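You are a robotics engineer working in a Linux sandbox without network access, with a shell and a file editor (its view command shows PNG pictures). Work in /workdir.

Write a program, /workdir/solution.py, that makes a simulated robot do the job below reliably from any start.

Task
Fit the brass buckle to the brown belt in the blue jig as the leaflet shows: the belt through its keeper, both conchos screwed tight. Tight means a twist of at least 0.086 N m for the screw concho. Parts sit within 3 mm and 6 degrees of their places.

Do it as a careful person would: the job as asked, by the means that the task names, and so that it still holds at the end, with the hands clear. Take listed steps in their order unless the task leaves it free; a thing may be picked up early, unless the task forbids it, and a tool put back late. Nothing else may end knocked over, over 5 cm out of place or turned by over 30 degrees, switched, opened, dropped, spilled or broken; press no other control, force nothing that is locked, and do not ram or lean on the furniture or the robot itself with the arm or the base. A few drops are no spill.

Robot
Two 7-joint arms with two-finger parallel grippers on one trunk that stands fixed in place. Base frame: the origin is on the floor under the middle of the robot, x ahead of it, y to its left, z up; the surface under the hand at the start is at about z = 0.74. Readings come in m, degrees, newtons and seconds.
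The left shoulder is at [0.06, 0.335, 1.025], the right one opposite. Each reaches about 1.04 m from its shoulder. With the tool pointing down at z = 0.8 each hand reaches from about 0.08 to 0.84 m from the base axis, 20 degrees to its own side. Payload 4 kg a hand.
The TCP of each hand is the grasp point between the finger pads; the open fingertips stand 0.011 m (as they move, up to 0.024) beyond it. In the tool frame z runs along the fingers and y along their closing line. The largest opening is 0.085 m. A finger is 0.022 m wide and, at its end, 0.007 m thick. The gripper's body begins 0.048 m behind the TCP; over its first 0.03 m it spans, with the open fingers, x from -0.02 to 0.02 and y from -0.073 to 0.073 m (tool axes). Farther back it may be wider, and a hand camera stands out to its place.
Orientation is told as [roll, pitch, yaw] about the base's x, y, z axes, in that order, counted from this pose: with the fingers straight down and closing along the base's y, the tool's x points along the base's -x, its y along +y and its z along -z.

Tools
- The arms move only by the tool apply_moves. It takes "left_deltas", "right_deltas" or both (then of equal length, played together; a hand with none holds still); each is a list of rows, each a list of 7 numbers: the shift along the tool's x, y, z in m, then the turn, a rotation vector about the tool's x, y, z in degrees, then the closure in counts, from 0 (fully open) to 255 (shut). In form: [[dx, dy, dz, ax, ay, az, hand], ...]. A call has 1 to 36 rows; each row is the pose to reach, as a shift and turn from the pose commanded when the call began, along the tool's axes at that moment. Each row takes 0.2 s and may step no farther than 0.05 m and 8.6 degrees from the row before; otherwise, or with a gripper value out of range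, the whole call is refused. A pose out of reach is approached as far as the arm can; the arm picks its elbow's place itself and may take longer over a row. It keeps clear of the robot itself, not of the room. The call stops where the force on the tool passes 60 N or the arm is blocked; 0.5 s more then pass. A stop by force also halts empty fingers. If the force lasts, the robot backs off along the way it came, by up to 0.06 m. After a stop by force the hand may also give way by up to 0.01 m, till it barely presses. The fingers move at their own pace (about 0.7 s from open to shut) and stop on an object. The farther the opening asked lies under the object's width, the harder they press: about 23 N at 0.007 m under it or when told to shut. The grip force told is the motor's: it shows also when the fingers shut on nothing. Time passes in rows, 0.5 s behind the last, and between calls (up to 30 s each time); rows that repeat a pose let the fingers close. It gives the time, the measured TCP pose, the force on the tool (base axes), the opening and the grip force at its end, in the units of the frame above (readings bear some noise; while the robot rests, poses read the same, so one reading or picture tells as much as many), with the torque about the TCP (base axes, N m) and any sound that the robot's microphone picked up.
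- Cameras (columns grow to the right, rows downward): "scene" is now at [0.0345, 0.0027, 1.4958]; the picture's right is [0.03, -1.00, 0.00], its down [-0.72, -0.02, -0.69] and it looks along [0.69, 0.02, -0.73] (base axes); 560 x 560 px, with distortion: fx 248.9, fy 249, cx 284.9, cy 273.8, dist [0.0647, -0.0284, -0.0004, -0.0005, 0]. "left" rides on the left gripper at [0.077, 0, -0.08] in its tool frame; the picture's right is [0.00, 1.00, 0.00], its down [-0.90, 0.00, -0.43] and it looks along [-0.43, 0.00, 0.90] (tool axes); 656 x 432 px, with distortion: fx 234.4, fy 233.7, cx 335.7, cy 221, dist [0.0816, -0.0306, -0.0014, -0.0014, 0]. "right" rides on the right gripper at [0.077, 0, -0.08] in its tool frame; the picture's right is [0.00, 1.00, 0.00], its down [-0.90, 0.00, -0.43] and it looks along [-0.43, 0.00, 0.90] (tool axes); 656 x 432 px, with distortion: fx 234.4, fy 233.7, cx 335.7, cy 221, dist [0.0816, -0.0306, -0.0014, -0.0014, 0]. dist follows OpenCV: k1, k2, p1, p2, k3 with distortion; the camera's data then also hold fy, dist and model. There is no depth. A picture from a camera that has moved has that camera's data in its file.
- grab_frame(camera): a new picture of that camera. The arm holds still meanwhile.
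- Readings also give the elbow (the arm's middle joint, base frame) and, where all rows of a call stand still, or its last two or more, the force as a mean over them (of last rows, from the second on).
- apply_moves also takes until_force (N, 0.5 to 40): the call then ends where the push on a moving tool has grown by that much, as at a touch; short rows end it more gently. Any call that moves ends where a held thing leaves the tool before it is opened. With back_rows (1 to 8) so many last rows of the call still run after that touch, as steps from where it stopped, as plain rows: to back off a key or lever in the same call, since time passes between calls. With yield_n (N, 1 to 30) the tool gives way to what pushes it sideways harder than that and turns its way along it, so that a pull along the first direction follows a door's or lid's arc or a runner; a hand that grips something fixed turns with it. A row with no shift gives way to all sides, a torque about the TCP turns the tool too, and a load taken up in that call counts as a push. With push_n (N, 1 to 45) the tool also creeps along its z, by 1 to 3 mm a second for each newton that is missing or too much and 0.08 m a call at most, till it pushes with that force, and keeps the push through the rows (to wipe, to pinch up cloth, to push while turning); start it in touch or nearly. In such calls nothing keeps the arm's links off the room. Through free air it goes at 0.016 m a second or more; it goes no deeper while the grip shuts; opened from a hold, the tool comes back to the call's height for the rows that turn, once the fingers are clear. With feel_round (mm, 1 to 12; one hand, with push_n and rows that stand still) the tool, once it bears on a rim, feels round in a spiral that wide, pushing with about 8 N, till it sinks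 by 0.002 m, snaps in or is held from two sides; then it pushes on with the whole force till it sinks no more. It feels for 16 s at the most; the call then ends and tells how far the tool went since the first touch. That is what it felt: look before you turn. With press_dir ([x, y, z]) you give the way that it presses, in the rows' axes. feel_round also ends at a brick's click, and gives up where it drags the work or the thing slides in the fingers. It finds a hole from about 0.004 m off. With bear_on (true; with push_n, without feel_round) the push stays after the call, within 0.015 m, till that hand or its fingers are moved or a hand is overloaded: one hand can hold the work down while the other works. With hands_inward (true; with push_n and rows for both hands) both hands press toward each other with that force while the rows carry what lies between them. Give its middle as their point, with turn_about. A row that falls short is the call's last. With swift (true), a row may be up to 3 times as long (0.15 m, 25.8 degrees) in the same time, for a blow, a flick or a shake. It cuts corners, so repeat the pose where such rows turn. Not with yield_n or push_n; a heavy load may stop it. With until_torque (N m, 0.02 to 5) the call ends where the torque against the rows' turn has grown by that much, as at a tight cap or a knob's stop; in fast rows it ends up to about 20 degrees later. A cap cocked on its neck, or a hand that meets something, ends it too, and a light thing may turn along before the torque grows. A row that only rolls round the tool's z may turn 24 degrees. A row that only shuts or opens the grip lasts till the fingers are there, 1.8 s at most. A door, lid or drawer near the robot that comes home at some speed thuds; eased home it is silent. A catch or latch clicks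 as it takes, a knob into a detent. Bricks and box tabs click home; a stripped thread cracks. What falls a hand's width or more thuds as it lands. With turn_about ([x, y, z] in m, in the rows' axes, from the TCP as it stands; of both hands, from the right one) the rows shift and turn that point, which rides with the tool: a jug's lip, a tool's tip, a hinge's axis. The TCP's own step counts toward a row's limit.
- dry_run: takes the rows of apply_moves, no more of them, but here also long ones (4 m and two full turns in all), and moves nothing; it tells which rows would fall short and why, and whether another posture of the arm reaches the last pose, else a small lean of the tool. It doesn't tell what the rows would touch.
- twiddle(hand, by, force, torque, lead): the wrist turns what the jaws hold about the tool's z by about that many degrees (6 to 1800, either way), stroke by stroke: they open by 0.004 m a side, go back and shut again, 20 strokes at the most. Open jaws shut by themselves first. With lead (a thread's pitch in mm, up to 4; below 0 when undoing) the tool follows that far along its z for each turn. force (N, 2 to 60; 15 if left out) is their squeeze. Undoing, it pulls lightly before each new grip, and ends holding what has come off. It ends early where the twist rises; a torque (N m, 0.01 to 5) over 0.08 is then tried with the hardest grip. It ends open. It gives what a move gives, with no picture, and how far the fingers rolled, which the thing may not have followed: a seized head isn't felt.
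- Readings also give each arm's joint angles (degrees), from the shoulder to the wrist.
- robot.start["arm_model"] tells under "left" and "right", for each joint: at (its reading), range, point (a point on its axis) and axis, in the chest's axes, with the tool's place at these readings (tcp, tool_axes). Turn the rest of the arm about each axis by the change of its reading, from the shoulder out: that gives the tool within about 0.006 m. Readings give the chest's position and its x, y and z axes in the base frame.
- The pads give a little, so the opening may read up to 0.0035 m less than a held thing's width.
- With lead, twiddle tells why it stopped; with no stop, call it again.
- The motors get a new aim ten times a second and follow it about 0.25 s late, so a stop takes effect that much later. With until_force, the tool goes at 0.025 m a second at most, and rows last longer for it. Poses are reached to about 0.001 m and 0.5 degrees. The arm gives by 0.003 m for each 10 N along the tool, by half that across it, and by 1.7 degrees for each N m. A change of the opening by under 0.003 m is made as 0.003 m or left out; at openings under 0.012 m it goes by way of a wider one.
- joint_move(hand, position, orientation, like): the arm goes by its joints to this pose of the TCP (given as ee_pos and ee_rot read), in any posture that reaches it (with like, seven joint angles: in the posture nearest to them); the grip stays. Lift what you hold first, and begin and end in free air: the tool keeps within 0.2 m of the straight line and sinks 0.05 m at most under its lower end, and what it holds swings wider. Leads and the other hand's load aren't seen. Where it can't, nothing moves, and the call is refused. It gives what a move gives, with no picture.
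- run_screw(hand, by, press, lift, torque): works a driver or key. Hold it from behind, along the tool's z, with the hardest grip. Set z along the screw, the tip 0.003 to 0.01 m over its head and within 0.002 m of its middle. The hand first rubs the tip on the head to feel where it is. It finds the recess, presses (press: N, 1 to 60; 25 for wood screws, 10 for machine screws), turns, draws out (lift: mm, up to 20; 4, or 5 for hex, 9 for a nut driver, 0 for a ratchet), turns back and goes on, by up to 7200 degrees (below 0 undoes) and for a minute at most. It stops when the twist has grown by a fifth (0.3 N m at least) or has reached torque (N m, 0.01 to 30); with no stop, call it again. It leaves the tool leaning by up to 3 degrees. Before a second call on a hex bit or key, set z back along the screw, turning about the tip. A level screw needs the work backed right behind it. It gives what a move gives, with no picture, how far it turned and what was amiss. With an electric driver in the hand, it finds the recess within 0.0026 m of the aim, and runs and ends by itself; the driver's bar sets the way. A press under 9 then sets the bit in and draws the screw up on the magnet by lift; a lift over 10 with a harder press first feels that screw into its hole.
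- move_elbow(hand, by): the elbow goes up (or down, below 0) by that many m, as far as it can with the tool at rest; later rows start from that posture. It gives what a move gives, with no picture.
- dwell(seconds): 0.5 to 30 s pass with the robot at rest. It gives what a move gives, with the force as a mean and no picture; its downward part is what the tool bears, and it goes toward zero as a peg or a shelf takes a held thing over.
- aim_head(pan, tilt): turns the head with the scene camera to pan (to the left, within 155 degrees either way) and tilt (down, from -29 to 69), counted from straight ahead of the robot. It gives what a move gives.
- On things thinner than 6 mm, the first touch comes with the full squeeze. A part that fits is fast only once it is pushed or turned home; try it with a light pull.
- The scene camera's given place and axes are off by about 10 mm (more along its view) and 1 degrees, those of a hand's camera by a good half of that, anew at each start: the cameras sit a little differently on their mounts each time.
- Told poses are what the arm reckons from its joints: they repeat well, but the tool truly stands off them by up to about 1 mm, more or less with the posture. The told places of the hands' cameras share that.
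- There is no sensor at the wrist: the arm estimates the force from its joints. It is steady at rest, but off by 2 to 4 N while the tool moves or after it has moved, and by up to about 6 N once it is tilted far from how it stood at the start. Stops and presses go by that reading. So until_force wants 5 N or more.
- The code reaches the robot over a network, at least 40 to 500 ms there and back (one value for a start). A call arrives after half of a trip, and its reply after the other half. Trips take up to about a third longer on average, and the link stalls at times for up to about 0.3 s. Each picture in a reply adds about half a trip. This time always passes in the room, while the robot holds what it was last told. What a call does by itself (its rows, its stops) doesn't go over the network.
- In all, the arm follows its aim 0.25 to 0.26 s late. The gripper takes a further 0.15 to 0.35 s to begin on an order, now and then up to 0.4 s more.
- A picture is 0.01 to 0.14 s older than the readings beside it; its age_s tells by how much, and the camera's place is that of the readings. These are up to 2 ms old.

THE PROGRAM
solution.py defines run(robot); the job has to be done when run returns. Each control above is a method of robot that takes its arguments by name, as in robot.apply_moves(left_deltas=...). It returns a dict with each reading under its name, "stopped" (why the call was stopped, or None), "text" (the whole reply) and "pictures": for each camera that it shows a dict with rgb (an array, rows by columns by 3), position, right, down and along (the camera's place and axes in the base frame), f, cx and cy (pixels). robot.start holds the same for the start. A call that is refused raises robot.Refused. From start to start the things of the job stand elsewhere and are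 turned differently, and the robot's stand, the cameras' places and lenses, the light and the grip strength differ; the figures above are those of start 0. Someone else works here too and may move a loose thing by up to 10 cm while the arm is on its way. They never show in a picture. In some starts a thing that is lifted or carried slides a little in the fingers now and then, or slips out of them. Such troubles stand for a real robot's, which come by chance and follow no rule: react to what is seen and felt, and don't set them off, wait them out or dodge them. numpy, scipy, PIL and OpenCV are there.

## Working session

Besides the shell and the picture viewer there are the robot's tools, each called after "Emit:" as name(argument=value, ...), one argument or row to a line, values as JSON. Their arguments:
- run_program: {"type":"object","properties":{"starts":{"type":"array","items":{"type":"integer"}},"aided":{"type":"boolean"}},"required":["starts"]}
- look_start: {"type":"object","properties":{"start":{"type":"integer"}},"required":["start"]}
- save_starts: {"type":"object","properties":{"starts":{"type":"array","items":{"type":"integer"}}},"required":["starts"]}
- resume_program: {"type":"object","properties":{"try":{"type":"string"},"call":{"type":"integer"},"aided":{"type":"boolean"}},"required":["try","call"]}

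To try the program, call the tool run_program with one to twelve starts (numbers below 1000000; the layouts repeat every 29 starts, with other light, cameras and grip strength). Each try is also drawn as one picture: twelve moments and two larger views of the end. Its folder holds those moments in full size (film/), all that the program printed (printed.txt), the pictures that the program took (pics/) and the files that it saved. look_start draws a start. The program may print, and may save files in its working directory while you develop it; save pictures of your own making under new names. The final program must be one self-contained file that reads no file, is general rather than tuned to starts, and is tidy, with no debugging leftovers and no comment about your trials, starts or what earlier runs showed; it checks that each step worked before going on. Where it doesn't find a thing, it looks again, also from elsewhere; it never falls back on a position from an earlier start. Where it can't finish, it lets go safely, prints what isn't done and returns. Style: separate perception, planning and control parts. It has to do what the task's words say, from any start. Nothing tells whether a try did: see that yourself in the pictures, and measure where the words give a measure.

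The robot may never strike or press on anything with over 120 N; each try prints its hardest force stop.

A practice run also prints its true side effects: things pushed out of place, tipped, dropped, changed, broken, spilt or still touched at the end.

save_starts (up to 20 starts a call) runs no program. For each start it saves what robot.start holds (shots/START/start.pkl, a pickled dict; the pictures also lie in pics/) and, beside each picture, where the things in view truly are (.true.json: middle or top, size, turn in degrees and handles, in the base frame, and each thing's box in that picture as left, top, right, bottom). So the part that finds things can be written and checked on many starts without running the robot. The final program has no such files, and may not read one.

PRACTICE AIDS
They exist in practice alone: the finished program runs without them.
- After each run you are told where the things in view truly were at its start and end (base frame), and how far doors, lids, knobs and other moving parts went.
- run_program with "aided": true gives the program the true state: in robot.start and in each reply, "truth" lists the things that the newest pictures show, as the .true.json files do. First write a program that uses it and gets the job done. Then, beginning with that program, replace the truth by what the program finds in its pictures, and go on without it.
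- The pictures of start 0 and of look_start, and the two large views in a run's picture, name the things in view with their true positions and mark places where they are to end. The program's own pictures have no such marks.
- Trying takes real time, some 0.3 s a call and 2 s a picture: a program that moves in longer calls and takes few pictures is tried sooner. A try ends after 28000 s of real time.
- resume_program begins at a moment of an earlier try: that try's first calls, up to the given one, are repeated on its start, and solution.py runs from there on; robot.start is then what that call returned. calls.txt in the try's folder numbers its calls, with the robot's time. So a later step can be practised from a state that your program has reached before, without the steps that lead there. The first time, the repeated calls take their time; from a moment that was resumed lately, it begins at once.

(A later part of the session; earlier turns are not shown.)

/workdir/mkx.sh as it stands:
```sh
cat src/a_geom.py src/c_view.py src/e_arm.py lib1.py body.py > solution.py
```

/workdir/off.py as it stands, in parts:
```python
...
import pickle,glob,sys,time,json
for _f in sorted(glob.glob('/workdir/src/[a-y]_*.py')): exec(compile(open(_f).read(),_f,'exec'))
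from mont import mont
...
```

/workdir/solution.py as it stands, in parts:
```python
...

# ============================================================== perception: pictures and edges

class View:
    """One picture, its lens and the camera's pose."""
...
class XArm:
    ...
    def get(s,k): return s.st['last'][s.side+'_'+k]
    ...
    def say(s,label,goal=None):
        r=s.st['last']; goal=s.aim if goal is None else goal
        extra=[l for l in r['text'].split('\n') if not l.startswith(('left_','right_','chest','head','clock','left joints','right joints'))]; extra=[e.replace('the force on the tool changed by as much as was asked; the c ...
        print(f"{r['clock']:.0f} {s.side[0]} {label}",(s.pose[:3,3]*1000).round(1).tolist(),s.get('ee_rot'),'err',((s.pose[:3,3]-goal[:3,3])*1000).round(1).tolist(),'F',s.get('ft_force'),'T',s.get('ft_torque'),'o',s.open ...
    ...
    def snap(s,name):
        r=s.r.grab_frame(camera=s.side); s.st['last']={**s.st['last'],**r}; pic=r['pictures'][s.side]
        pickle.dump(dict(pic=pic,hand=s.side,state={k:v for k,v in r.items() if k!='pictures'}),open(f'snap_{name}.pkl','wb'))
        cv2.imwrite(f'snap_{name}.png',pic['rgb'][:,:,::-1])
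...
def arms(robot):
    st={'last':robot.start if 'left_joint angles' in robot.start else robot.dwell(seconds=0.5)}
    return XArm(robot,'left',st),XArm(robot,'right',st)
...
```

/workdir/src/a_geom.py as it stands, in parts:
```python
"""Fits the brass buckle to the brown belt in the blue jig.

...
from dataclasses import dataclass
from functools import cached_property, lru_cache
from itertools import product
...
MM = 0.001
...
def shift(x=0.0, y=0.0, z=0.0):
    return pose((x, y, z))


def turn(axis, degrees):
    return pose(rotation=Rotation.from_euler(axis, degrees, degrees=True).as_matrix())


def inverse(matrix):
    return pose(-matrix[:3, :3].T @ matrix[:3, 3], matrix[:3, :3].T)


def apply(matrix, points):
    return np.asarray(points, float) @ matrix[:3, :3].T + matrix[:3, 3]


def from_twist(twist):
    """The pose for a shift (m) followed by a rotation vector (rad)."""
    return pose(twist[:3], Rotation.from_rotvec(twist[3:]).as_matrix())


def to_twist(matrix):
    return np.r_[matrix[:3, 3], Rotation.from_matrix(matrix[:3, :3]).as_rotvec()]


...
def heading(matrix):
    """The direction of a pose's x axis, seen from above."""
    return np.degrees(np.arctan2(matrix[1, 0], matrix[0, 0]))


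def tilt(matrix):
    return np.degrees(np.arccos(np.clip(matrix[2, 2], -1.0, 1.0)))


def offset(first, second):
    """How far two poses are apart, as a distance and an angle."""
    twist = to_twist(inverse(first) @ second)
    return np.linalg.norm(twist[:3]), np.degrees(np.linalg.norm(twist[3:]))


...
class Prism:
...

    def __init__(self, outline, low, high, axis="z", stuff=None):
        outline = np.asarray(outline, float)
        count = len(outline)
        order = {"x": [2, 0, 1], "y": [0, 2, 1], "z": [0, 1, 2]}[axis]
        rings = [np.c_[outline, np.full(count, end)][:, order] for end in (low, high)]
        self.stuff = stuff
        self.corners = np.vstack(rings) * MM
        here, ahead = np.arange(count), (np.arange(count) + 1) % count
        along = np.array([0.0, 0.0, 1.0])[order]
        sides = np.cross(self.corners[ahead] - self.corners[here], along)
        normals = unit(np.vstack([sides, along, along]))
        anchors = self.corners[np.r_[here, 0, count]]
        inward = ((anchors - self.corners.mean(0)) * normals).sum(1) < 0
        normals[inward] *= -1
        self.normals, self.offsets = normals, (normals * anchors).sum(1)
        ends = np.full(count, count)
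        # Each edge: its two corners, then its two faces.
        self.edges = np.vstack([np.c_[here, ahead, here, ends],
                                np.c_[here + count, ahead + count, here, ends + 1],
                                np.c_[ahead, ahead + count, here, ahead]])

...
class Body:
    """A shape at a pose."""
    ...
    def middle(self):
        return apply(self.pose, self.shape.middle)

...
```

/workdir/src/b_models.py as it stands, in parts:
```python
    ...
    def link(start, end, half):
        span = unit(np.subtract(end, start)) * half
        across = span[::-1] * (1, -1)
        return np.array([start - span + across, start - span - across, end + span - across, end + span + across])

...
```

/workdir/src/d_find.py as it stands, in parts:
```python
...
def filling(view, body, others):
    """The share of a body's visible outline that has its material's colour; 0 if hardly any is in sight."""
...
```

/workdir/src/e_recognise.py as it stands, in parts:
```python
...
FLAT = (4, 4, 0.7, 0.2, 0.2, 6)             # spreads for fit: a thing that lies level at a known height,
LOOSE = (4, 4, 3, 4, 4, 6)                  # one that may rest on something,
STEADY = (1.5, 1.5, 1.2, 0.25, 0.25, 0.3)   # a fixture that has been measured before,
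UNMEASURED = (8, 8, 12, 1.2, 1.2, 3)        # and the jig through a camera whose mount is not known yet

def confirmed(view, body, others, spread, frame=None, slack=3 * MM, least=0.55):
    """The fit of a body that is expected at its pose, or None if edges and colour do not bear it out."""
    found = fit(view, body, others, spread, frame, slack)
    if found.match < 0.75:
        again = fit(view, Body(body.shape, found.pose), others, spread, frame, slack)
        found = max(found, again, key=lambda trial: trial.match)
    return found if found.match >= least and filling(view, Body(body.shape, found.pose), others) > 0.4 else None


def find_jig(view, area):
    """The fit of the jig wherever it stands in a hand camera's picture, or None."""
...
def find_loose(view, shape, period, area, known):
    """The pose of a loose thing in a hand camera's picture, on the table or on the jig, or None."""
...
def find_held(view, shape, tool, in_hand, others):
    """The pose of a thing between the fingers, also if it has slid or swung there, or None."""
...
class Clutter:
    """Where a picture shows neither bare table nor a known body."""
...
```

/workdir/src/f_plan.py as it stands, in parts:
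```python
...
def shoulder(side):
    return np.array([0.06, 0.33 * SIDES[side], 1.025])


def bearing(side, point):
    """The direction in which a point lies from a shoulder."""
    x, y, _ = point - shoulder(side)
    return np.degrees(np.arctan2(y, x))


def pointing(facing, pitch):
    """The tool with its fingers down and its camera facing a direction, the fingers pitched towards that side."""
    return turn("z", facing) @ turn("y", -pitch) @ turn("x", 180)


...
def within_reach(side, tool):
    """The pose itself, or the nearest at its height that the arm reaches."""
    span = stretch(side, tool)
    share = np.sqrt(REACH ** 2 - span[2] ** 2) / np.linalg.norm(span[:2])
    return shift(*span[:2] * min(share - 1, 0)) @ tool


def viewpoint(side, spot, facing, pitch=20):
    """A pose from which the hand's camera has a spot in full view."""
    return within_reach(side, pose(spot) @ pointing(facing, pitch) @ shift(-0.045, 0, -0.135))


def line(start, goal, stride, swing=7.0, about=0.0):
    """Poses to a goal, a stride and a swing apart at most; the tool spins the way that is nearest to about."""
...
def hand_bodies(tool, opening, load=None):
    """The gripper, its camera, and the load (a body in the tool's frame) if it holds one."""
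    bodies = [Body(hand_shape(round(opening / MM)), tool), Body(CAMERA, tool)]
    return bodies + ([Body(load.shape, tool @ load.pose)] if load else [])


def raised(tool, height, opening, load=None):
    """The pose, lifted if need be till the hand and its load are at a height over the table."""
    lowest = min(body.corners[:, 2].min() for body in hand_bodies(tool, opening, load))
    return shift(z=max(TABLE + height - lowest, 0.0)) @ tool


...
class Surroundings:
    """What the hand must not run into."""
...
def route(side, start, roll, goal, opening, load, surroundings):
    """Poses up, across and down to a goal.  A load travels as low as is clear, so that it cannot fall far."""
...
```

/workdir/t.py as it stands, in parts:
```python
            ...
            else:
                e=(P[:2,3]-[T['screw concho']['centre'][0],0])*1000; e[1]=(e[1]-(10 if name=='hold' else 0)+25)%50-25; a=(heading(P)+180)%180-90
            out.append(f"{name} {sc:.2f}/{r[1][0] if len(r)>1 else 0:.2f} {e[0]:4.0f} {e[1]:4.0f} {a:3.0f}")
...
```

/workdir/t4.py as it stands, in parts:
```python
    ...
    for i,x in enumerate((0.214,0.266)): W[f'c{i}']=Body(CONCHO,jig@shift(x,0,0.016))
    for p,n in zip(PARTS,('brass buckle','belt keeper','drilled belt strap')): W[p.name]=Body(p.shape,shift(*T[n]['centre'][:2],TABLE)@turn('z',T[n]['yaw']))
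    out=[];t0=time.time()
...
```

```bash
cd /workdir; cat > src/g_arm.py <<'EOF'


# ============================================================== control: the arms

FULL_OPENING = 85 * MM
SHUT = 0.0
MOST_ROWS = 36


class Trouble(Exception):
    """A step did not work."""


class Link:
    """The robot's calls, and its newest readings."""

    def __init__(self, robot):
        self.robot, self.readings = robot, dict(robot.start)

    def call(self, name, **arguments):
        try:
            reply = getattr(self.robot, name)(**arguments)
        except self.robot.Refused as refusal:
            raise Trouble(f"{name} was refused: {refusal}") from refusal
        self.readings.update(reply)
        return reply

    def picture(self, camera):
        return View(self.call("grab_frame", camera=camera)["pictures"][camera])


class Arm:
    """One arm with its gripper and camera."""

    def __init__(self, link, side):
        self.link, self.side = link, side
        self.aim = self.pose            # the commanded pose, from which rows are counted
        self.jaw = self.opening         # the commanded opening
        self.load = None                # the held body, in the tool's frame
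        self.mount = np.eye(4)          # the camera's true pose, seen from its told one

    def _reading(self, name):
        return self.link.readings[f"{self.side}_{name}"]

    @property
    def pose(self):
        rotation = Rotation.from_euler("xyz", self._reading("ee_rot"), degrees=True).as_matrix()
        return pose(self._reading("ee_pos"), rotation) @ turn("y", 180)

    @property
    def opening(self):
        return max(self._reading("opening"), 0.0)

    @property
    def roll(self):
        return -SIDES[self.side] * self._reading("joint angles")[6]

    def look(self):
        view = self.link.picture(self.side)
        view.pose = view.told @ self.mount
        view.screens = hand_bodies(self.pose, self.opening)[:1]
        return view

    def play(self, poses, jaws=None, **options):
        """Goes through poses, each with its opening; tells whether a touch that was asked for ended it."""
        steps = list(zip(poses, jaws or [self.jaw] * len(poses)))
        for first in range(0, len(steps), MOST_ROWS):
            rows = []
            for goal, self.jaw in steps[first:first + MOST_ROWS]:
                twist = to_twist(inverse(self.aim) @ goal)
                closure = np.clip(round(255 * (1 - self.jaw / FULL_OPENING)), 0, 255)
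                rows.append([*twist[:3].tolist(), *np.degrees(twist[3:]).tolist(), int(closure)])
            stopped = self.link.call("apply_moves", **{f"{self.side}_deltas": rows}, **options)["stopped"]
            distance, angle = offset(goal, self.pose)
            if not stopped and distance < 5 * MM and angle < 3:
                # The commanded pose is not told, so the reckoning of it is drawn towards the readings.
                self.aim = goal @ from_twist(0.6 * to_twist(inverse(goal) @ self.pose))
                continue
            self.aim = self.pose
            if stopped and "as much as was asked" in stopped:
                return True
            raise Trouble(f"the {self.side} arm did not get there: {stopped or 'it fell short'}")
        return False

    def move(self, goal, stride=6 * MM):
        self.play(line(self.aim, goal, stride, 3.0) + [goal])

    def travel(self, goal, surroundings):
        self.play(route(self.side, self.aim, self.roll, goal, self.opening, self.load, surroundings) + [goal])

    def feel(self, goal, force, stride=1 * MM):
        """Moves towards a goal till it meets something, and gives the way that is left.

        The force reading jumps now and then, so a touch counts only when a second one comes at the same place."""
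        left = np.inf
        while self.play(line(self.aim, goal, stride, 1.0) + [goal], until_force=force):
            before, left = left, offset(self.pose, goal)[0]
            if before - left < 0.7 * MM:
                return left
        return 0.0

    def set_jaw(self, opening):
        if abs(opening - self.jaw) > 2 * MM:
            self.play([self.aim], [opening])

    def holds(self, width):
        return self.jaw == SHUT and -4 * MM < self.opening - width < 2.5 * MM

    def let_go(self, spare=9 * MM):
        self.load = None
        self.set_jaw(min(self.opening + spare, FULL_OPENING))

    def park(self, surroundings):
        """Moves out to its own side, away from the other arm and from the head camera's view of the work."""
        goal = shift(0.40, 0.56 * SIDES[self.side], 1.0) @ pointing(35 * SIDES[self.side], 0)
        if offset(self.pose, goal)[0] > 0.02:
            self.travel(goal, surroundings)

    def twiddle(self, by, torque):
        """Turns what stands between the open fingers a little; tells whether that took this torque."""
        reply = self.link.call("twiddle", hand=self.side, by=by, force=15, torque=torque, lead=THREAD / MM)
        self.aim, self.jaw = self.pose, self.opening
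        return "rose to the torque" in reply["text"]
EOF
cat > src/h_job.py <<'EOF'


# ============================================================== the job

THREAD = 0.8 * MM           # a concho's way in for each turn
SEAT = 28 * MM              # the belt's top in the jig, on which a concho's head comes to bear
RUN = 3 * MM                # a concho's way from where its thread catches to its seat
TWIST = 0.12                # N m, with a margin over the 0.086 that counts as tight
CONCHOS = ("first concho", "second concho")
TRIES = 7


class Job:
    """Knows where things were last seen and works through the leaflet's steps."""

    def __init__(self, robot):
        self.link = Link(robot)
        self.arms = {side: Arm(self.link, side) for side in SIDES}
        self.arm = self.arms["left"]    # the one at work; the other is parked
        self.world = {}                 # bodies by name
        self.clutter = None
        self.penalties = {}             # for holds that have failed
        self.tight = set()

    # ---------------------------------------------------------- what is known

    @property
    def jig(self):
        return self.world["jig"].pose

    def others(self, *names):
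        return [body for name, body in self.world.items() if name not in names]

    def around(self, *names):
        return Surroundings(self.others(*names), self.clutter)

    def in_place(self, part):
        if part.name not in self.world:
            return False
        local = inverse(self.jig @ part.track[-1]) @ self.world[part.name].pose
        askew = abs((heading(local) + part.period / 2) % part.period - part.period / 2)
        return bool((np.abs(local[:3, 3]) < np.array([1.8, 1.8, 1.8]) * MM).all() and askew < 4 and tilt(local) < 5)

    def missing(self):
        return ([f"the {part.name} is not in its place" for part in PARTS if not self.in_place(part)]
                + [f"the {name} is not screwed tight" for name in CONCHOS if name not in self.tight])

    def hole(self, name):
        """The point on the belt's top under which a concho's thread lies."""
        spot = apply(self.world["buckle"].pose, (TANG_HOLES[CONCHOS.index(name)] * MM, 0, 0))
        return np.r_[spot[:2], self.jig[2, 3] + SEAT]

    # ---------------------------------------------------------- looking

    def use(self, side):
        if self.arm.side != side:
            self.arm.park(self.around())
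            self.arm = self.arms[side]
        return self.arm

    def view_of(self, spot, aside=0.0, side=None):
        """A picture of a spot, taken by the nearer hand from a direction that lies aside of its shoulder's."""
        arm = self.use(side or min(SIDES, key=lambda side: np.linalg.norm(spot - shoulder(side))))
        arm.set_jaw(max(arm.jaw, 60 * MM))
        arm.travel(viewpoint(arm.side, spot, bearing(arm.side, spot) + aside), self.around())
        return arm.look()

    def overview(self, pan=5):
        for arm in self.arms.values():
            arm.park(self.around())
        self.link.call("aim_head", pan=pan, tilt=48)
        return self.link.picture("scene")

    def survey(self):
        """Finds the jig, measures both hand cameras against it, and then finds the rest."""
        for pan in (5, 25, -20):
            view = self.overview(pan)
            found = search(view, JIG, [shift(z=TABLE)], 180, on_table)
            if found and found[0][0] > 0.4:
                break
        else:
            raise Trouble("the blue jig was not found")
        self.world = {"jig": Body(JIG, found[0][1])}
        for side in ("right", "left"):
            self.calibrate(side)
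        self.take_stock(view)

    def calibrate(self, side):
        arm, sightings = self.use(side), []
        for aside in (0, 60, 115, -60, -115):
            view = self.view_of(apply(self.jig, (0, 0, 0.02)), aside, side)
            found = confirmed(view, self.world["jig"], [], UNMEASURED, self.jig, 8 * MM) if sightings else None
            found = found or find_jig(view, on_table)
            if found:
                sightings.append((view, found))
                arm.mount, jig, error = solve_mount(sightings, found.pose, 0.02)
                self.world["jig"] = Body(JIG, jig)
        if len(sightings) < 3 or error > 1.5:
            raise Trouble(f"the {side} camera could not be measured against the jig")

    def take_stock(self, view):
        """Takes the rough places of things from a picture of the head camera, set right by the jig in it."""
        seen = search(view, JIG, [shift(z=TABLE)], 180, on_table, self.on_jig())
        if seen and seen[0][0] > 0.3:
            view.pose = pose(self.jig[:3, 3] - seen[0][1][:3, 3]) @ view.pose
        wanted = [("belt", BELT, 360, 0.55), ("holder", HOLDER, 180, 0.3), ("buckle", BUCKLE, 360, 0.35),
                  ("keeper", KEEPER, 180, 0.4)]
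        for name, shape, period, least in wanted:
            if name not in self.world:
                area = near(self.jig[:3, 3], 0.33 if name == "holder" else 0.6)
                found = search(view, shape, [shift(z=TABLE)], period, area, self.others())
                if found and found[0][0] > least:
                    self.world[name] = Body(shape, found[0][1])
        self.clutter = Clutter(view, self.others())

    def on_jig(self):
        return [body for body in self.others("jig") if body.pose[2, 3] > TABLE + 10 * MM]

    def sight(self, name, shape, period, view):
        """Looks for a thing in a hand camera's picture, round where it was last seen, and notes where it is."""
        area = near(self.world[name].middle, 0.17) if name in self.world else near(self.jig[:3, 3], 0.6)
        found = find_loose(view, shape, period, area, self.others(name))
        if found is not None:
            self.world[name] = Body(shape, found)
        return found is not None

    def hunt(self, name, shape, period):
        """Finds a thing: where it was last seen, where the head camera shows it, or else from all over the table."""
        for aside in (0, 70) if name in self.world else ():
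            if self.sight(name, shape, period, self.view_of(self.world[name].middle, aside)):
                return
        self.world.pop(name, None)
        self.take_stock(self.overview())
        spots = [self.world.pop(name).middle] if name in self.world else []
        spots += [apply(self.jig, (x, y, 0)) for x in (-0.35, -0.12, 0.12, 0.3) for y in (-0.17, 0.02)]
        if not any(self.sight(name, shape, period, self.view_of(spot)) for spot in spots):
            raise Trouble(f"the {name} was not found")

    def check_jig(self, view, *but):
        """Measures the jig afresh, with the arm as it stands, and the parts in it; tells whether all were seen."""
        load = hand_bodies(self.arm.pose, self.arm.opening, self.arm.load)[2:]
        found = confirmed(view, self.world["jig"], self.others("jig", *but) + load, STEADY, self.jig, 2 * MM)
        if not found:
            return False
        change = found.pose @ inverse(self.jig)
        for body in [self.world["jig"], *(body for body in self.on_jig() if near(self.jig[:3, 3], 0.14)(body.middle))]:
            body.pose = change @ body.pose
        return True

    def check_part(self, part, view):
        """Measures a part that should lie in the jig; tells whether it does."""
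        found = confirmed(view, self.world[part.name], self.others(part.name), (2, 2, 1.5, 1.5, 1.5, 2))
        if found:
            self.world[part.name].pose = found.pose
        return bool(found) and self.in_place(part)

    def check_load(self, name):
        """A picture in which the held thing was measured in the hand."""
        arm, view = self.arm, self.arm.look()
        found = find_held(view, arm.load.shape, arm.pose, arm.load.pose, self.others(name))
        if found is None or arm.opening < 5 * MM:
            raise Trouble(f"the {name} is not between the fingers as it should be")
        arm.load.pose = inverse(arm.pose) @ found
        return view

    # ---------------------------------------------------------- handling

    def take(self, name, grasp, width):
        """Lowers the open fingers round a thing, shuts them and lifts it a little."""
        arm, body = self.arm, self.world[name]
        if arm.feel(grasp, 8, 3 * MM) > 1.5 * MM:
            raise Trouble(f"the fingers met something on the way to the {name}")
        arm.set_jaw(SHUT)
        if not arm.holds(width):
            raise Trouble(f"the fingers did not shut on the {name}")
        arm.load = Body(body.shape, inverse(grasp) @ body.pose)
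        arm.move(shift(z=18 * MM) @ arm.aim, 4 * MM)
        self.check_load(name)

    def plan(self, part):
        transfer = plan_transfer(part, self.world[part.name].pose, self.jig, self.around(part.name), self.penalties)
        if transfer is None:
            raise Trouble(f"the {part.name} cannot be reached where it lies")
        return transfer

    def pick(self, part):
        """Takes a part, looking at it from ever nearer; gives the transfer that the hold was chosen for."""
        name = part.name
        if name not in self.world:
            self.hunt(name, part.shape, part.period)
        transfer = self.plan(part)
        arm = self.use(transfer.side)
        arm.set_jaw(transfer.grip.opening)
        high = raised(transfer.start @ transfer.grip.tool, CLEAR_HEIGHT, arm.opening)
        arm.travel(within_reach(arm.side, high), self.around())
        if not self.sight(name, part.shape, part.period, arm.look()):
            self.hunt(name, part.shape, part.period)

        transfer = self.plan(part)
        arm, grip, body = self.use(transfer.side), transfer.grip, Body(part.shape, transfer.start)
        self.penalties[arm.side, grip] = self.penalties.get((arm.side, grip), 0) + 0.3
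        arm.set_jaw(grip.opening)
        low = raised(body.pose @ grip.tool, body.corners[:, 2].max() - TABLE + 20 * MM, arm.opening)
        arm.travel(within_reach(arm.side, low), self.around())
        found = confirmed(arm.look(), body, self.others(name), FLAT if tilt(body.pose) < 0.7 else LOOSE)
        if not found:
            raise Trouble(f"the {name} is no longer where it was seen")
        self.world[name] = Body(part.shape, found.pose)
        grasp = found.pose @ grip.tool
        arm.move(within_reach(arm.side, shift(z=arm.aim[2, 3] - grasp[2, 3]) @ grasp))
        self.take(name, grasp, grip.width)
        return transfer

    def carry(self, name, goal):
        self.arm.travel(goal @ inverse(self.arm.load.pose), self.around(name))

    def line_up(self, name, goal):
        """Brings the held thing to a pose in the jig's frame, measuring both in one picture till they agree."""
        arm = self.arm
        for _ in range(4):
            if not self.check_jig(self.check_load(name), name):
                raise Trouble("the jig is not where it should be in the picture")
            now, wanted = arm.pose @ arm.load.pose, self.jig @ goal
            corners = arm.load.shape.corners
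            miss = np.linalg.norm(apply(now, corners) - apply(wanted, corners), axis=1).max()
            tool = wanted @ inverse(now) @ arm.aim
            if offset(tool, within_reach(arm.side, tool))[0] > 3 * MM:
                raise Trouble(f"the {name} has turned too far in the fingers")
            if miss > 0.5 * MM:
                arm.move(tool)
            if miss < 2 * MM:
                return
        raise Trouble(f"the {name} could not be lined up")

    def release(self, name):
        arm = self.arm
        self.world[name] = Body(arm.load.shape, arm.pose @ arm.load.pose)
        arm.let_go()

    def lower(self, name, height):
        """Lowers the held thing by about a height, and makes sure that it came to rest no sooner or later."""
        left = self.arm.feel(shift(z=-height - 4 * MM) @ self.arm.aim, 6)
        if not 0.5 * MM < left < 6 * MM:
            raise Trouble(f"the {name} did not go down into its place")

    def set_down(self, name, goal):
        self.carry(name, shift(z=15 * MM) @ goal)
        self.check_load(name)
        self.arm.move(shift(z=8 * MM) @ goal @ inverse(self.arm.load.pose))
        self.lower(name, 8 * MM)
        self.release(name)

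    def fetch(self, part):
        """Gets a part into a hold in which it can be put into the jig."""
        for _ in range(3):
            transfer = self.pick(part)
            if transfer.goal is None:
                return
            self.set_down(part.name, transfer.goal)
        raise Trouble(f"no hold was found in which the {part.name} reaches the jig")

    # ---------------------------------------------------------- the leaflet's steps

    def lay_in(self, part):
        """Lays the buckle or the keeper into its nest."""
        name, nest = part.name, part.track[-1]
        self.fetch(part)
        self.carry(name, self.jig @ shift(z=22 * MM) @ nest)
        self.line_up(name, shift(z=9 * MM) @ nest)
        self.lower(name, 9 * MM)
        self.release(name)
        self.inspect(part)

    def thread_belt(self):
        """Slides the belt through the keeper till its tip meets the buckle's heel."""
        name, (entry, *slide, home) = THE_BELT.name, THE_BELT.track
        self.find_conchos()
        self.fetch(THE_BELT)
        arm = self.arm
        self.carry(name, self.jig @ shift(z=16 * MM) @ entry)
        self.line_up(name, entry)
        for way in slide:
            if arm.feel(self.jig @ way @ inverse(arm.load.pose), 8, 3 * MM) > 2 * MM:
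                raise Trouble("the belt caught on its way")
            self.line_up(name, way)
        arm.feel(self.jig @ shift(-5 * MM) @ home @ inverse(arm.load.pose), 6)
        self.release(name)
        self.inspect(THE_BELT)

    def inspect(self, part):
        """Draws the hand back from a part that was just put in, and makes sure that it lies right."""
        arm = self.arm
        arm.move(within_reach(arm.side, shift(z=35 * MM) @ arm.aim))
        view = arm.look()
        if not (self.check_jig(view) and self.check_part(part, view)):
            raise Trouble(f"the {part.name} does not lie right in the jig")

    def find_conchos(self):
        if any(name in self.world for name in CONCHOS):
            return
        self.hunt("holder", HOLDER, 180)
        holder, view = self.world["holder"].pose, self.arm.look()
        seats = sorted((holder @ shift(side * 26 * MM, 0, 16 * MM) for side in (1, -1)),
                       key=lambda seat: offset(seat, self.jig)[0])
        for name, seat in zip(CONCHOS, seats):
            found = confirmed(view, Body(CONCHO, seat), self.others(), (1.5, 1.5, 0.3, 0.1, 0.1, 0.1), least=0.4)
            if found:
                self.world[name] = Body(CONCHO, found.pose)

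    def screw_in(self, name):
        """Takes a concho from the holder, sets it into its hole and turns it tight."""
        self.find_conchos()
        if name not in self.world:
            raise Trouble(f"the {name} was not found")
        concho = self.world[name]
        plan = plan_screwing(concho.pose[:3, 3], self.hole(name), self.around(name))
        if plan is None:
            raise Trouble(f"the {name} cannot be reached")
        arm, grip = self.use(plan.side), plan.grip
        concho.pose = pose(concho.pose[:3, 3]) @ turn("z", plan.pick)
        arm.set_jaw(grip.opening)
        arm.travel(shift(z=22 * MM) @ concho.pose @ grip.tool, self.around())
        view = arm.look()
        holder = confirmed(view, self.world["holder"], self.others("holder"), (2, 2, 1.5, 0.2, 0.2, 1))
        if holder:
            concho.pose = pose(holder.pose[:3, 3] - self.world["holder"].pose[:3, 3]) @ concho.pose
            self.world["holder"].pose = holder.pose
        found = confirmed(view, concho, self.others(name), (2, 2, 0.2, 0.1, 0.1, 0.1), least=0.4)
        if not found:
            raise Trouble(f"the {name} is no longer where it was seen")
        concho.pose = found.pose
        arm.move(shift(z=15 * MM) @ concho.pose @ grip.tool)
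        self.take(name, concho.pose @ grip.tool, grip.width)

        seat = inverse(self.jig) @ pose(self.hole(name)) @ turn("z", plan.first)
        self.carry(name, self.jig @ shift(z=22 * MM) @ seat)
        self.line_up(name, shift(z=11 * MM) @ seat)
        self.lower(name, 11 * MM - RUN)
        self.release(name)
        self.turn_tight(name, plan)

    def turn_tight(self, name, plan):
        """Swings the leaning hand round the concho's axis, stroke by stroke, till the wrist feels it tight."""
        arm, axis = self.arm, self.world[name].pose[:2, 3]
        spare, stroke = arm.jaw, plan.first - plan.last

        def hand(facing, turned):
            height = self.hole(name)[2] + max(RUN - THREAD * turned / 360, 0.0)
            return shift(*axis, height) @ turn("z", facing) @ plan.grip.tool

        turned, due = 0.0, 360 * RUN / THREAD + 30
        for _ in range(3):
            while turned < due:
                shares = np.linspace(0, 1, int(np.ceil(stroke / 7.5)) + 1)
                forth = [hand(plan.first - share * stroke, turned + share * stroke) for share in shares]
                turned += stroke
                back = [hand(plan.first - share * stroke, turned) for share in shares[::-1]]
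                arm.play(forth + back, [SHUT] * len(forth) + [spare] * len(back))
            arm.move(hand(plan.first - stroke / 2 + 10, turned))
            tight = arm.twiddle(20, TWIST)
            arm.move(hand(plan.first, turned))
            if tight:
                break
            due += 400
        else:
            raise Trouble(f"the {name} does not get tight")
        self.world[name].pose = shift(*axis, self.hole(name)[2])
        arm.move(within_reach(arm.side, shift(z=25 * MM) @ arm.aim))
        self.tight.add(name)

    # ---------------------------------------------------------- the whole

    def next_step(self):
        if self.clutter is None:
            return self.survey
        for part in (THE_BUCKLE, THE_KEEPER):
            if not self.in_place(part):
                return partial(self.lay_in, part)
        if not self.in_place(THE_BELT):
            return self.thread_belt
        return next((partial(self.screw_in, name) for name in CONCHOS if name not in self.tight), None)

    def run(self):
        while step := self.next_step():
            step()
        for arm in self.arms.values():
            arm.park(self.around())


def run(robot):
    Job(robot).run()
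EOF
python3 - <<'EOF'
p='/workdir/src/a_geom.py'; s=open(p).read()
s=s.replace("from functools import cached_property, lru_cache","from functools import cached_property, lru_cache, partial"); open(p,'w').write(s)
p='/workdir/src/e_recognise.py'; s=open(p).read()
s=s.replace('''def confirmed(''','''def on_table(spot):
    return 0.35 < spot[0] < 0.95 and abs(spot[1]) < 0.75


def near(middle, radius):
    """A test for the places on the table that lie within a radius."""
    return lambda spot: on_table(spot) and np.linalg.norm(spot[:2] - middle[:2]) < radius


def confirmed(''',1); open(p,'w').write(s)
EOF
cat > dbg.py <<'EOF'


# ---- development layer
import pickle, sys, traceback, time
np.set_printoptions(suppress=True, linewidth=200)
_D = dict(n=0, pic=0, job=None)
_TN = {id(BUCKLE): 'brass buckle', id(KEEPER): 'belt keeper', id(BELT): 'drilled belt strap', id(CONCHO): 'screw concho'}
_SN = {id(BUCKLE): 'buckle', id(KEEPER): 'keeper', id(BELT): 'belt', id(CONCHO): 'concho', id(JIG): 'jig', id(HOLDER): 'holder'}
def _p(P): return f"{(P[:3,3]*1000).round(1).tolist()} h{heading(P):.1f} t{tilt(P):.1f}"
def _who():
    names = [f.name for f in traceback.extract_stack()[:-2] if hasattr(Job, f.name) or hasattr(Arm, f.name)]
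    return '.'.join(n for n in names if n not in ('run', 'play', '__init__'))
_call = Link.call
def _logged(self, name, **a):
    r = _call(self, name, **a); _D['n'] += 1
    if name == 'grab_frame':
        _D['last'] = r; return r
    side = a.get('hand') or ('left' if 'left_deltas' in a else 'right')
    g = lambda k: r.get(f'{side}_{k}')
    extra = [l for l in r['text'].split('\n') if l and not l.startswith(('left_', 'right_', 'chest', 'head', 'clock', 'left joints', 'right joints'))]
    extra = [e.replace("the force on the tool changed by as much as was asked; the commanded pose now lies on the row's line, as far along as the tool got", 'force') for e in extra]
    print(f"#{_D['n']} {r['clock']:.0f}s {side[0]} {_who()} {(np.array(g('ee_pos'))*1000).round(1).tolist()} {g('ee_rot')} j{[round(x) for x in g('joint angles')[4:]]} F{g('ft_force')} o{g('opening')*1000:.1f}/{g('gripper_force'):.0f}", *extra)
    return r
Link.call = _logged
def _keep(view, cam, tool=None, opening=None):
    _D['pic'] += 1; view.n = _D['n']; job = _D['job']
    pic = dict(_D['last']['pictures'][cam])
    pickle.dump(dict(pic=pic, pose=view.pose, tool=tool, opening=opening, truth=_D['last'].get('truth'), world={k: b.pose for k, b in job.world.items()},
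                     load=None if job.arm.load is None else job.arm.load.pose), open(f"v{_D['n']:03d}.pkl", 'wb'))
    state = dict(world={k: (_SN[id(b.shape)], b.pose) for k, b in job.world.items()}, mounts={s: a.mount for s, a in job.arms.items()})
    print(f"#{_D['n']} LOOK {cam} {_who()}")
_look = Arm.look
def _look2(self):
    v = _look(self); _keep(v, self.side, self.pose, self.opening); return v
Arm.look = _look2
_over = Job.overview
def _over2(self, *a, **k):
    v = _over(self, *a, **k); _keep(v, 'scene'); return v
Job.overview = _over2
def _truth(shape, P):
    ts = [t for t in (_D.get('last') or {}).get('truth', []) or [] if t['name'] == _TN.get(id(shape))]
    if not ts: return ''
    t = min(ts, key=lambda t: np.linalg.norm(np.array(t['centre'][:2]) - P[:2, 3]))
    return f" | true {t['centre'][:2]} z{t['foot_top_z'][0]} h{t['yaw']} t{t.get('tilt')}"
_confirmed = confirmed
def confirmed(view, body, others, spread, *a, **k):
    least = k.pop('least', None)
    r = _confirmed(view, body, others, spread, *a, **({} if least is None else dict(least=least)), **k)
    f = r or fit(view, body, others, spread, *a[:2], **k)
    d, ang = offset(body.pose, f.pose)
    print(f"     {'fit ' if r else 'FAIL'} {_SN[id(body.shape)]} m{f.match:.2f} c{filling(view, Body(body.shape, f.pose), others):.2f} {_p(f.pose)} moved {d*1000:.1f}/{ang:.1f}{_truth(body.shape, f.pose)}")
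    return r
_search = search
def search(view, shape, *a, **k):
    r = _search(view, shape, *a, **k)
    print('     search', _SN[id(shape)], *[f'{s:.2f} {_p(P)};' for s, P in r[:2]]); return r
_solve = solve_mount
def solve_mount(*a):
    r = _solve(*a); print('     mount', (to_twist(r[0]) * [1e3, 1e3, 1e3, 57.3, 57.3, 57.3]).round(2), _p(r[1]), round(r[2], 2)); return r
_plan = plan_transfer
def plan_transfer(part, *a):
    t = _plan(part, *a)
    print('     plan', part.name, t and (t.side, round(np.degrees(np.arcsin(t.grip.tool[2, 0]))), round(heading(t.grip.tool)), round(float(t.cost), 2), None if t.goal is None else _p(t.goal))); return t
_plans = plan_screwing
def plan_screwing(*a):
    t = _plans(*a)
    print('     plan concho', t and (t.side, round(np.degrees(np.arcsin(t.grip.tool[2, 0]))), round(t.pick), round(t.first), round(t.last), round(float(t.cost), 2))); return t
_next = Job.next_step
def _next2(self):
    pickle.dump(dict(world={k: (_SN[id(b.shape)], b.pose) for k, b in self.world.items()}, mounts={s: a.mount for s, a in self.arms.items()}, side=self.arm.side,
                     tight=self.tight, clutter=None if self.clutter is None else self.clutter.distances.astype(np.float16)), open(f"state{_D['n']:03d}.pkl", 'wb'))
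    print(f"=== STEP after call {_D['n']}; missing: {len(self.missing()) if self.world else '-'}")
    return _next(self)
Job.next_step = _next2
RESUME = None
def run(robot):
    if 'left_joint angles' not in robot.start: robot.start.update(robot.dwell(seconds=0.5))
    job = _D['job'] = Job(robot)
    if RESUME:
        s = pickle.loads(RESUME); shapes = dict(buckle=BUCKLE, keeper=KEEPER, belt=BELT, concho=CONCHO, jig=JIG, holder=HOLDER)
        job.world = {k: Body(shapes[n], P) for k, (n, P) in s['world'].items()}
        for side, m in s['mounts'].items(): job.arms[side].mount = m
        job.arm = job.arms[s['side']]; job.tight = s['tight']; _D['n'] = s['n']
        job.clutter = Clutter.__new__(Clutter); job.clutter.distances = s['clutter'].astype(float)
    try:
        job.run()
    except Exception:
        print(traceback.format_exc()[-900:])
    print('MISSING', job.missing())
EOF
cat > mk.py <<'EOF'
"mk.py final | dev [runs/X call]"
import sys,glob,pickle,zlib
src=''.join(open(f).read() for f in sorted(glob.glob('/workdir/src/[a-y]_*.py')))
if sys.argv[1]!='final':
    d=open('/workdir/dbg.py').read()
    if len(sys.argv)>3:
        s=pickle.load(open(f'/workdir/{sys.argv[2]}/state{int(sys.argv[3]):03d}.pkl','rb')); s['n']=int(sys.argv[3])
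        d=d.replace("RESUME = None","import zlib\nRESUME = zlib.decompress(%r)"%zlib.compress(pickle.dumps(s)))
    src+=d
    if sys.argv[1]=='exp': src+=open('/workdir/exp.py').read()
open('/workdir/solution.py','w').write(src); compile(src,'solution.py','exec')
EOF
python3 mk.py dev; grep -n "stopped" runs/008_start0/calls.txt | head -3; python3 -c "
import pickle
d=pickle.load(open('/workdir/shots/0/start.pkl','rb')); print(d.keys())"
```

```text
dict_keys(['stopped', 'text', 'clock', 'left_ee_pos', 'left_ee_rot', 'left_ft_force', 'left_ft_torque', 'left_opening', 'left_gripper_force', 'left_joint angles', 'left_elbow', 'right_ee_pos', 'right_ee_rot', 'right_ft_force', 'right_ft_torque', 'right_opening', 'right_gripper_force', 'right_joint angles', 'right_elbow', 'chest position', 'chest axes', 'head pan, tilt', 'pictures', 'arm_model'])
```

Emit:
run_program(
  starts=[0],
  aided=true,
)

```text
start 0: the program ran to its end; ended at 127 s after 45 calls; force stops 0; side effects: bk buckle is still touched; picture: runs/015_start0/film.png
truly, at the start (base frame, m): brass buckle middle [0.561, 0.2, 0.744], turned -167.0 degrees; belt keeper middle [0.662, 0.275, 0.747], turned 11.0 degrees; drilled belt strap middle [0.511, -0.033, 0.773], turned -110.0 degrees; screw concho middle [0.705, -0.214, 0.758], turned -90.0 degrees; screw concho middle [0.705, -0.266, 0.758], turned -90.0 degrees; brass buckle prong middle [0.604, 0.21, 0.751], turned to -0.0 degrees (shut 0.0, open 75.0)
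truly, at the end (base frame, m): brass buckle middle [0.705, 0.052, 0.764], turned -91.0 degrees; belt keeper middle [0.662, 0.275, 0.747], turned 11.0 degrees; drilled belt strap middle [0.511, -0.033, 0.773], turned -110.0 degrees; screw concho middle [0.705, -0.214, 0.758], turned -90.0 degrees; screw concho middle [0.705, -0.266, 0.758], turned -90.0 degrees; brass buckle prong middle [0.706, 0.096, 0.771], turned to -0.0 degrees (shut 0.0, open 75.0); buckle leaflet middle [0.982, -0.102, 0.873], turned -79.0 degrees; drive punch middle [0.77, 0.423, 0.782], turned -90.0 degrees; drive punch middle [0.77, 0.459, 0.782], turned -90.0 degrees; thumb nut middle [0.605, 0.475, 0.747], turned -90.0 degrees; drive punch middle [0.77, 0.495, 0.782], turned -90.0 degrees; drive punch middle [0.77, 0.531, 0.782], turned -90.0 degrees
truly, parts that move: brass buckle prong turns from 0 (shut) to 75 (open) degrees: -0 at the start, -0 to -0 on the way, -0 at the end
706, 0.052] z0.784 h-90.0 t0
     fit  buckle m0.71 c0.93 [706.2, 52.4, 782.3] h-89.5 t1.4 moved 4.2/7.1 | true [0.706, 0.052] z0.784 h-90.0 t0
     fit  buckle m0.58 c0.88 [706.1, 53.4, 780.3] h-89.3 t5.6 moved 12.0/9.8 | true [0.706, 0.052] z0.784 h-90.0 t0
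     fit  buckle m0.71 c0.93 [706.2, 52.4, 782.3] h-89.5 t1.4 moved 9.2/15.0 | true [0.706, 0.052] z0.784 h-90.0 t0
     fit  jig m0.88 c0.89 [705.8, 1.0, 739.9] h-89.9 t0.2 moved 0.3/0.2
#40 112s l lay_in.line_up.move [706.7, 90.5, 793.9] [0.5, 11.9, 89.8] j[16, 67, 67] F[0.5, 0.0, -2.1] o46.0/23
#41 LOOK left lay_in.line_up.check_load
     fit  buckle m0.71 c0.94 [705.6, 52.5, 768.7] h-89.6 t0.1 moved 0.5/0.1 | true [0.706, 0.052] z0.77 h-90.0 t0
     fit  buckle m0.70 c0.94 [705.6, 52.5, 768.7] h-89.6 t0.2 moved 0.5/0.2 | true [0.706, 0.052] z0.77 h-90.0 t0
     fit  buckle m0.70 c0.94 [705.6, 52.5, 768.7] h-89.6 t0.2 moved 4.3/7.1 | true [0.706, 0.052] z0.77 h-90.0 t0
     fit  buckle m0.71 c0.94 [705.6, 52.5, 768.6] h-89.5 t0.2 moved 4.6/6.9 | true [0.706, 0.052] z0.77 h-90.0 t0
     fit  buckle m0.70 c0.94 [705.6, 52.5, 768.7] h-89.6 t0.2 moved 9.4/15.1 | true [0.706, 0.052] z0.77 h-90.0 t0
     fit  buckle m0.71 c0.94 [705.6, 52.5, 768.6] h-89.5 t0.2 moved 9.7/14.9 | true [0.706, 0.052] z0.77 h-90.0 t0
     fit  jig m0.89 c0.90 [705.6, 1.4, 739.8] h-89.9 t0.1 moved 0.5/0.0
#42 120s l lay_in.line_up.move [706.6, 90.4, 793.7] [0.5, 11.9, 89.3] j[16, 68, 68] F[0.6, -0.1, -2.0] o46.0/22
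#43 123s l lay_in.lower.feel [706.6, 89.8, 787.0] [0.4, 12.1, 89.2] j[16, 67, 68] F[-0.3, 0.0, -0.9] o46.0/23 stopped in row 13 (left hand): force
#44 126s l lay_in.lower.feel [706.6, 90.2, 783.8] [0.3, 11.8, 89.2] j[16, 66, 68] F[-0.2, -1.6, -0.1] o46.0/23 stopped in row 8 (left hand): force
#45 127s l lay_in.lower.feel [706.6, 90.2, 783.8] [0.2, 11.8, 89.2] j[16, 66, 68] F[-2.0, -0.4, 3.9] o46.0/23
Traceback (most recent call last):
  File "solution.py", line 1528, in run
    job.run()
    ~~~~~~~^^
  File "solution.py", line 1436, in run
    step()
    ~~~~^^
  File "solution.py", line 1321, in lay_in
    self.lower(name, 9 * MM)
    ~~~~~~~~~~^^^^^^^^^^^^^^
  File "solution.py", line 1295, in lower
    raise Trouble(f"the {name} did not go down into its place")
<run_path>.Trouble: the buckle did not go down into its place

MISSING ['the buckle is not in its place', 'the keeper is not in its place', 'the belt is not in its place', 'the first concho is not screwed tight', 'the second concho is not screwed tight']
```

```bash
cd /workdir; wc -l solution.py; cut -c1-190 runs/015_start0/printed.txt | head -92
```

```text
1531 solution.py
=== STEP after call 0; missing: -
#1 8s l survey.overview.park.travel [399.8, 560.1, 999.6] [0.0, -0.1, -145.0] j[-4, 68, 4] F[0.4, 0.3, 1.6] o85.2/0
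#2 9s l survey.overview.park.travel [399.8, 560.4, 1000.0] [0.0, 0.0, -145.2] j[-4, 68, 4] F[0.5, 0.3, 1.7] o85.2/0
#3 17s r survey.overview.park.travel [400.8, -560.5, 999.1] [-0.2, -0.2, 145.1] j[-1, 68, 0] F[-0.1, 0.7, 1.0] o85.2/0
#4 18s r survey.overview.park.travel [399.9, -559.1, 1000.3] [0.2, 0.1, 145.2] j[0, 68, 0] F[0.6, 1.5, 1.3] o85.2/0
#5 19s r survey.overview [399.9, -559.2, 1000.3] [0.2, 0.1, 145.2] j[0, 68, 0] F[0.7, 1.5, 1.2] o85.2/0
#6 LOOK scene survey
     search jig 0.77 [718.9, 15.4, 740.0] h93.3 t0.0;
#7 24s r survey.calibrate.view_of.travel [642.4, -26.3, 872.0] [0.0, 20.1, -152.6] j[19, 39, -14] F[1.1, -0.2, 1.5] o85.2/0
#8 LOOK right survey.calibrate.view_of
     search jig 0.84 [702.5, 3.5, 740.0] h90.7 t0.0;
     fit  jig m0.61 c0.96 [702.1, 3.2, 745.8] h90.1 t0.9 moved 5.8/1.1
     fit  jig m0.98 c0.97 [702.2, 1.7, 745.3] h-89.9 t0.6 moved 5.6/0.9
     mount [ 0.12 -0.17  5.5   0.56 -0.23 -0.02] [703.5, 3.2, 740.0] h-89.9 t0.0 0.04
#9 30s r survey.calibrate.view_of.travel [699.5, -85.7, 870.9] [-0.1, 19.9, -92.7] j[23, 69, 61] F[1.7, 0.5, 0.3] o85.2/0
#10 LOOK right survey.calibrate.view_of
     fit  jig m0.97 c0.97 [701.1, 1.9, 740.6] h-89.9 t0.1 moved 2.8/0.1
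     mount [ 2.52  1.08  5.85  0.57 -0.24  0.01] [703.4, 0.5, 740.0] h-89.9 t0.0 0.08
#11 34s r survey.calibrate.view_of.travel [664.5, -82.8, 871.8] [0.2, 19.8, -37.9] j[29, 102, 116] F[2.2, 0.5, 0.5] o85.2/0
#12 LOOK right survey.calibrate.view_of
     fit  jig m0.84 c0.97 [703.9, -0.1, 739.4] h-89.8 t0.1 moved 1.0/0.2
     mount [ 2.6   0.78  5.63  0.51 -0.18 -0.23] [703.6, 0.5, 740.0] h-89.6 t0.0 0.24
#13 42s r survey.calibrate.view_of.travel [628.8, 48.3, 871.8] [0.1, 20.2, 147.4] j[13, 67, -78] F[0.0, 1.7, 1.5] o85.2/0
#14 LOOK right survey.calibrate.view_of
     fit  jig m0.98 c0.97 [704.3, 0.6, 740.5] h-89.7 t0.2 moved 0.8/0.2
     mount [ 2.72  0.67  5.74  0.47 -0.18 -0.05] [703.9, 0.3, 740.0] h-89.8 t0.0 0.34
#15 47s r survey.calibrate.view_of.travel [613.7, 16.5, 871.3] [0.1, 19.7, 92.5] j[0, 101, -122] F[-0.4, 0.1, 1.1] o85.2/0
#16 LOOK right survey.calibrate.view_of
     fit  jig m0.87 c0.96 [704.5, 0.3, 740.0] h-89.9 t0.1 moved 0.6/0.1
     mount [ 2.93  0.73  5.76  0.49 -0.2  -0.07] [704.0, 0.3, 740.0] h-89.8 t0.0 0.26
#17 53s r survey.calibrate.use.park.travel [398.3, -558.8, 1000.8] [0.3, 0.1, 144.9] j[-4, 68, 3] F[0.1, 1.5, 0.7] o85.2/0
#18 57s l survey.calibrate.view_of.travel [626.8, 41.2, 871.6] [0.0, 20.0, 152.8] j[10, 35, -7] F[-0.5, -0.4, 0.7] o85.2/0
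#19 LOOK left survey.calibrate.view_of
     search jig 0.91 [700.9, -3.2, 740.0] h89.4 t0.0;
     fit  jig m0.63 c0.96 [701.0, 0.7, 740.9] h90.0 t0.7 moved 4.0/0.9
     fit  jig m0.97 c0.96 [701.0, -0.9, 740.9] h-89.9 t0.6 moved 2.5/0.9
     mount [ 0.27 -0.2   0.72 -0.24 -0.48 -0.04] [701.0, 1.0, 740.0] h-90.0 t0.0 0.0
#20 63s l survey.calibrate.view_of.travel [627.1, -47.1, 871.2] [0.2, 20.1, -147.1] j[3, 65, -73] F[0.1, 1.7, 0.7] o85.2/0
#21 LOOK left survey.calibrate.view_of
     fit  jig m0.97 c0.96 [702.8, -3.4, 739.6] h-90.0 t0.4 moved 4.8/0.4
     mount [-0.55 -4.35  0.15 -0.13 -0.66 -0.06] [705.8, 0.3, 740.0] h-90.0 t0.0 0.3
#22 68s l survey.calibrate.view_of.travel [614.6, -15.9, 871.7] [-0.2, 20.1, -91.9] j[-8, 103, -121] F[0.1, 1.0, 0.8] o85.2/0
#23 LOOK left survey.calibrate.view_of
     fit  jig m0.81 c0.95 [705.9, 0.8, 739.6] h-90.0 t0.4 moved 0.6/0.4
     mount [-1.24 -3.98  0.15 -0.08 -0.54  0.11] [705.7, 0.3, 740.0] h-90.1 t0.0 0.27
#24 76s l survey.calibrate.view_of.travel [701.3, 88.8, 871.9] [-0.1, 19.8, 93.0] j[13, 67, 66] F[-0.5, -1.2, 1.2] o85.2/0
#25 LOOK left survey.calibrate.view_of
     fit  jig m0.95 c0.96 [705.6, 0.9, 740.9] h-90.1 t0.5 moved 1.0/0.5
     mount [-1.55 -4.35  0.26 -0.14 -0.47 -0.02] [705.7, 0.6, 740.0] h-90.0 t0.0 0.36
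#26 80s l survey.calibrate.view_of.travel [665.1, 84.1, 871.6] [0.0, 20.1, 38.0] j[21, 102, 118] F[0.9, 0.8, -1.4] o85.2/0
#27 LOOK left survey.calibrate.view_of
     fit  jig m0.86 c0.95 [705.0, 0.9, 739.8] h-90.0 t0.2 moved 0.8/0.2
     mount [-1.61 -4.37  0.2  -0.17 -0.49 -0.1 ] [705.6, 0.7, 740.0] h-89.9 t0.0 0.34
     search jig 0.77 [718.9, 15.4, 740.0] h93.3 t0.0;
     search belt 0.77 [509.0, -36.1, 740.0] h-110.7 t0.0; 0.46 [777.7, 490.6, 740.0] h-108.0 t0.0;
     search holder 0.44 [706.9, -242.2, 740.0] h96.0 t0.0;
     search buckle 0.53 [557.0, 197.3, 740.0] h-166.7 t0.0; 0.18 [626.9, 237.6, 740.0] h48.0 t0.0;
     search keeper 0.54 [659.0, 275.5, 740.0] h20.0 t0.0; 0.46 [601.3, 551.9, 740.0] h146.7 t0.0;
=== STEP after call 27; missing: 5
     plan buckle ('left', 12, 0, 0.96, None)
#28 83s l lay_in.fetch.pick.set_jaw [665.2, 84.2, 871.7] [0.0, 20.1, 38.1] j[21, 102, 118] F[1.1, 0.7, -1.3] o64.4/0
#29 86s l lay_in.fetch.pick.travel [593.6, 206.3, 864.8] [0.1, 11.9, 13.2] j[30, 81, 136] F[-0.6, -0.9, -0.4] o64.4/0
#30 LOOK left lay_in.fetch.pick
     search buckle 0.84 [560.7, 200.3, 740.0] h-166.7 t0.0;
     fit  buckle m0.85 c0.95 [561.1, 200.0, 739.0] h-167.0 t0.0 moved 1.2/0.3 | true [0.561, 0.2] z0.74 h-167.0 t0
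     plan buckle ('left', 12, 0, 0.98, None)
#31 90s l lay_in.fetch.pick.travel [597.7, 208.7, 790.3] [0.1, 11.9, 13.3] j[32, 74, 135] F[0.2, 1.2, 0.9] o64.4/0
#32 LOOK left lay_in.fetch.pick
     fit  buckle m0.74 c0.96 [561.2, 200.1, 738.2] h-167.0 t0.1 moved 0.8/0.1 | true [0.561, 0.2] z0.74 h-167.0 t0
#33 91s l lay_in.fetch.pick.move [597.5, 208.5, 790.8] [-0.4, 12.0, 12.6] j[32, 74, 136] F[-0.1, 1.3, 0.6] o64.4/0
#34 94s l lay_in.fetch.pick.take.feel [598.4, 208.6, 763.3] [0.1, 11.9, 12.8] j[34, 71, 135] F[-0.5, -0.5, 0.0] o64.4/0
#35 96s l lay_in.fetch.pick.take.set_jaw [598.6, 208.6, 763.6] [0.1, 11.9, 12.8] j[34, 71, 135] F[-1.2, -0.5, 2.5] o46.0/22
#36 98s l lay_in.fetch.pick.take.move [598.1, 208.5, 781.1] [0.2, 11.8, 12.8] j[33, 73, 135] F[1.2, -1.4, -1.7] o46.0/23
#37 LOOK left lay_in.fetch.pick.take.check_load
     fit  buckle m0.78 c0.96 [560.8, 200.7, 755.9] h-166.8 t0.3 moved 0.9/0.5 | true [0.56, 0.2] z0.757 h-167.0 t0
#38 103s l lay_in.carry.travel [706.6, 90.5, 807.7] [-0.1, 12.0, 89.7] j[16, 68, 67] F[0.8, 0.0, -1.7] o46.0/23
#39 LOOK left lay_in.line_up.check_load
     fit  buckle m0.67 c0.93 [706.2, 52.4, 782.3] h-89.5 t0.8 moved 0.4/0.8 | true [0.706, 0.052] z0.784 h-90.0 t0
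     fit  buckle m0.71 c0.93 [706.2, 52.4, 782.3] h-89.5 t1.4 moved 0.4/1.4 | true [0.706, 0.052] z0.784 h-90.0 t0
     fit  buckle m0.70 c0.93 [706.2, 52.4, 782.3] h-89.5 t1.3 moved 4.8/7.2 | true [0.706, 0.052] z0.784 h-90.0 t0
     fit  buckle m0.71 c0.93 [706.2, 52.4, 782.3] h-89.5 t1.4 moved 4.2/7.1 | true [0.706, 0.052] z0.784 h-90.0 t0
     fit  buckle m0.58 c0.88 [706.1, 53.4, 780.3] h-89.3 t5.6 moved 12.0/9.8 | true [0.706, 0.052] z0.784 h-90.0 t0
     fit  buckle m0.71 c0.93 [706.2, 52.4, 782.3] h-89.5 t1.4 moved 9.2/15.0 | true [0.706, 0.052] z0.784 h-90.0 t0
     fit  jig m0.88 c0.89 [705.8, 1.0, 739.9] h-89.9 t0.2 moved 0.3/0.2
#40 112s l lay_in.line_up.move [706.7, 90.5, 793.9] [0.5, 11.9, 89.8] j[16, 67, 67] F[0.5, 0.0, -2.1] o46.0/23
#41 LOOK left lay_in.line_up.check_load
     fit  buckle m0.71 c0.94 [705.6, 52.5, 768.7] h-89.6 t0.1 moved 0.5/0.1 | true [0.706, 0.052] z0.77 h-90.0 t0
     fit  buckle m0.70 c0.94 [705.6, 52.5, 768.7] h-89.6 t0.2 moved 0.5/0.2 | true [0.706, 0.052] z0.77 h-90.0 t0
     fit  buckle m0.70 c0.94 [705.6, 52.5, 768.7] h-89.6 t0.2 moved 4.3/7.1 | true [0.706, 0.052] z0.77 h-90.0 t0
     fit  buckle m0.71 c0.94 [705.6, 52.5, 768.6] h-89.5 t0.2 moved 4.6/6.9 | true [0.706, 0.052] z0.77 h-90.0 t0
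     fit  buckle m0.70 c0.94 [705.6, 52.5, 768.7] h-89.6 t0.2 moved 9.4/15.1 | true [0.706, 0.052] z0.77 h-90.0 t0
     fit  buckle m0.71 c0.94 [705.6, 52.5, 768.6] h-89.5 t0.2 moved 9.7/14.9 | true [0.706, 0.052] z0.77 h-90.0 t0
```

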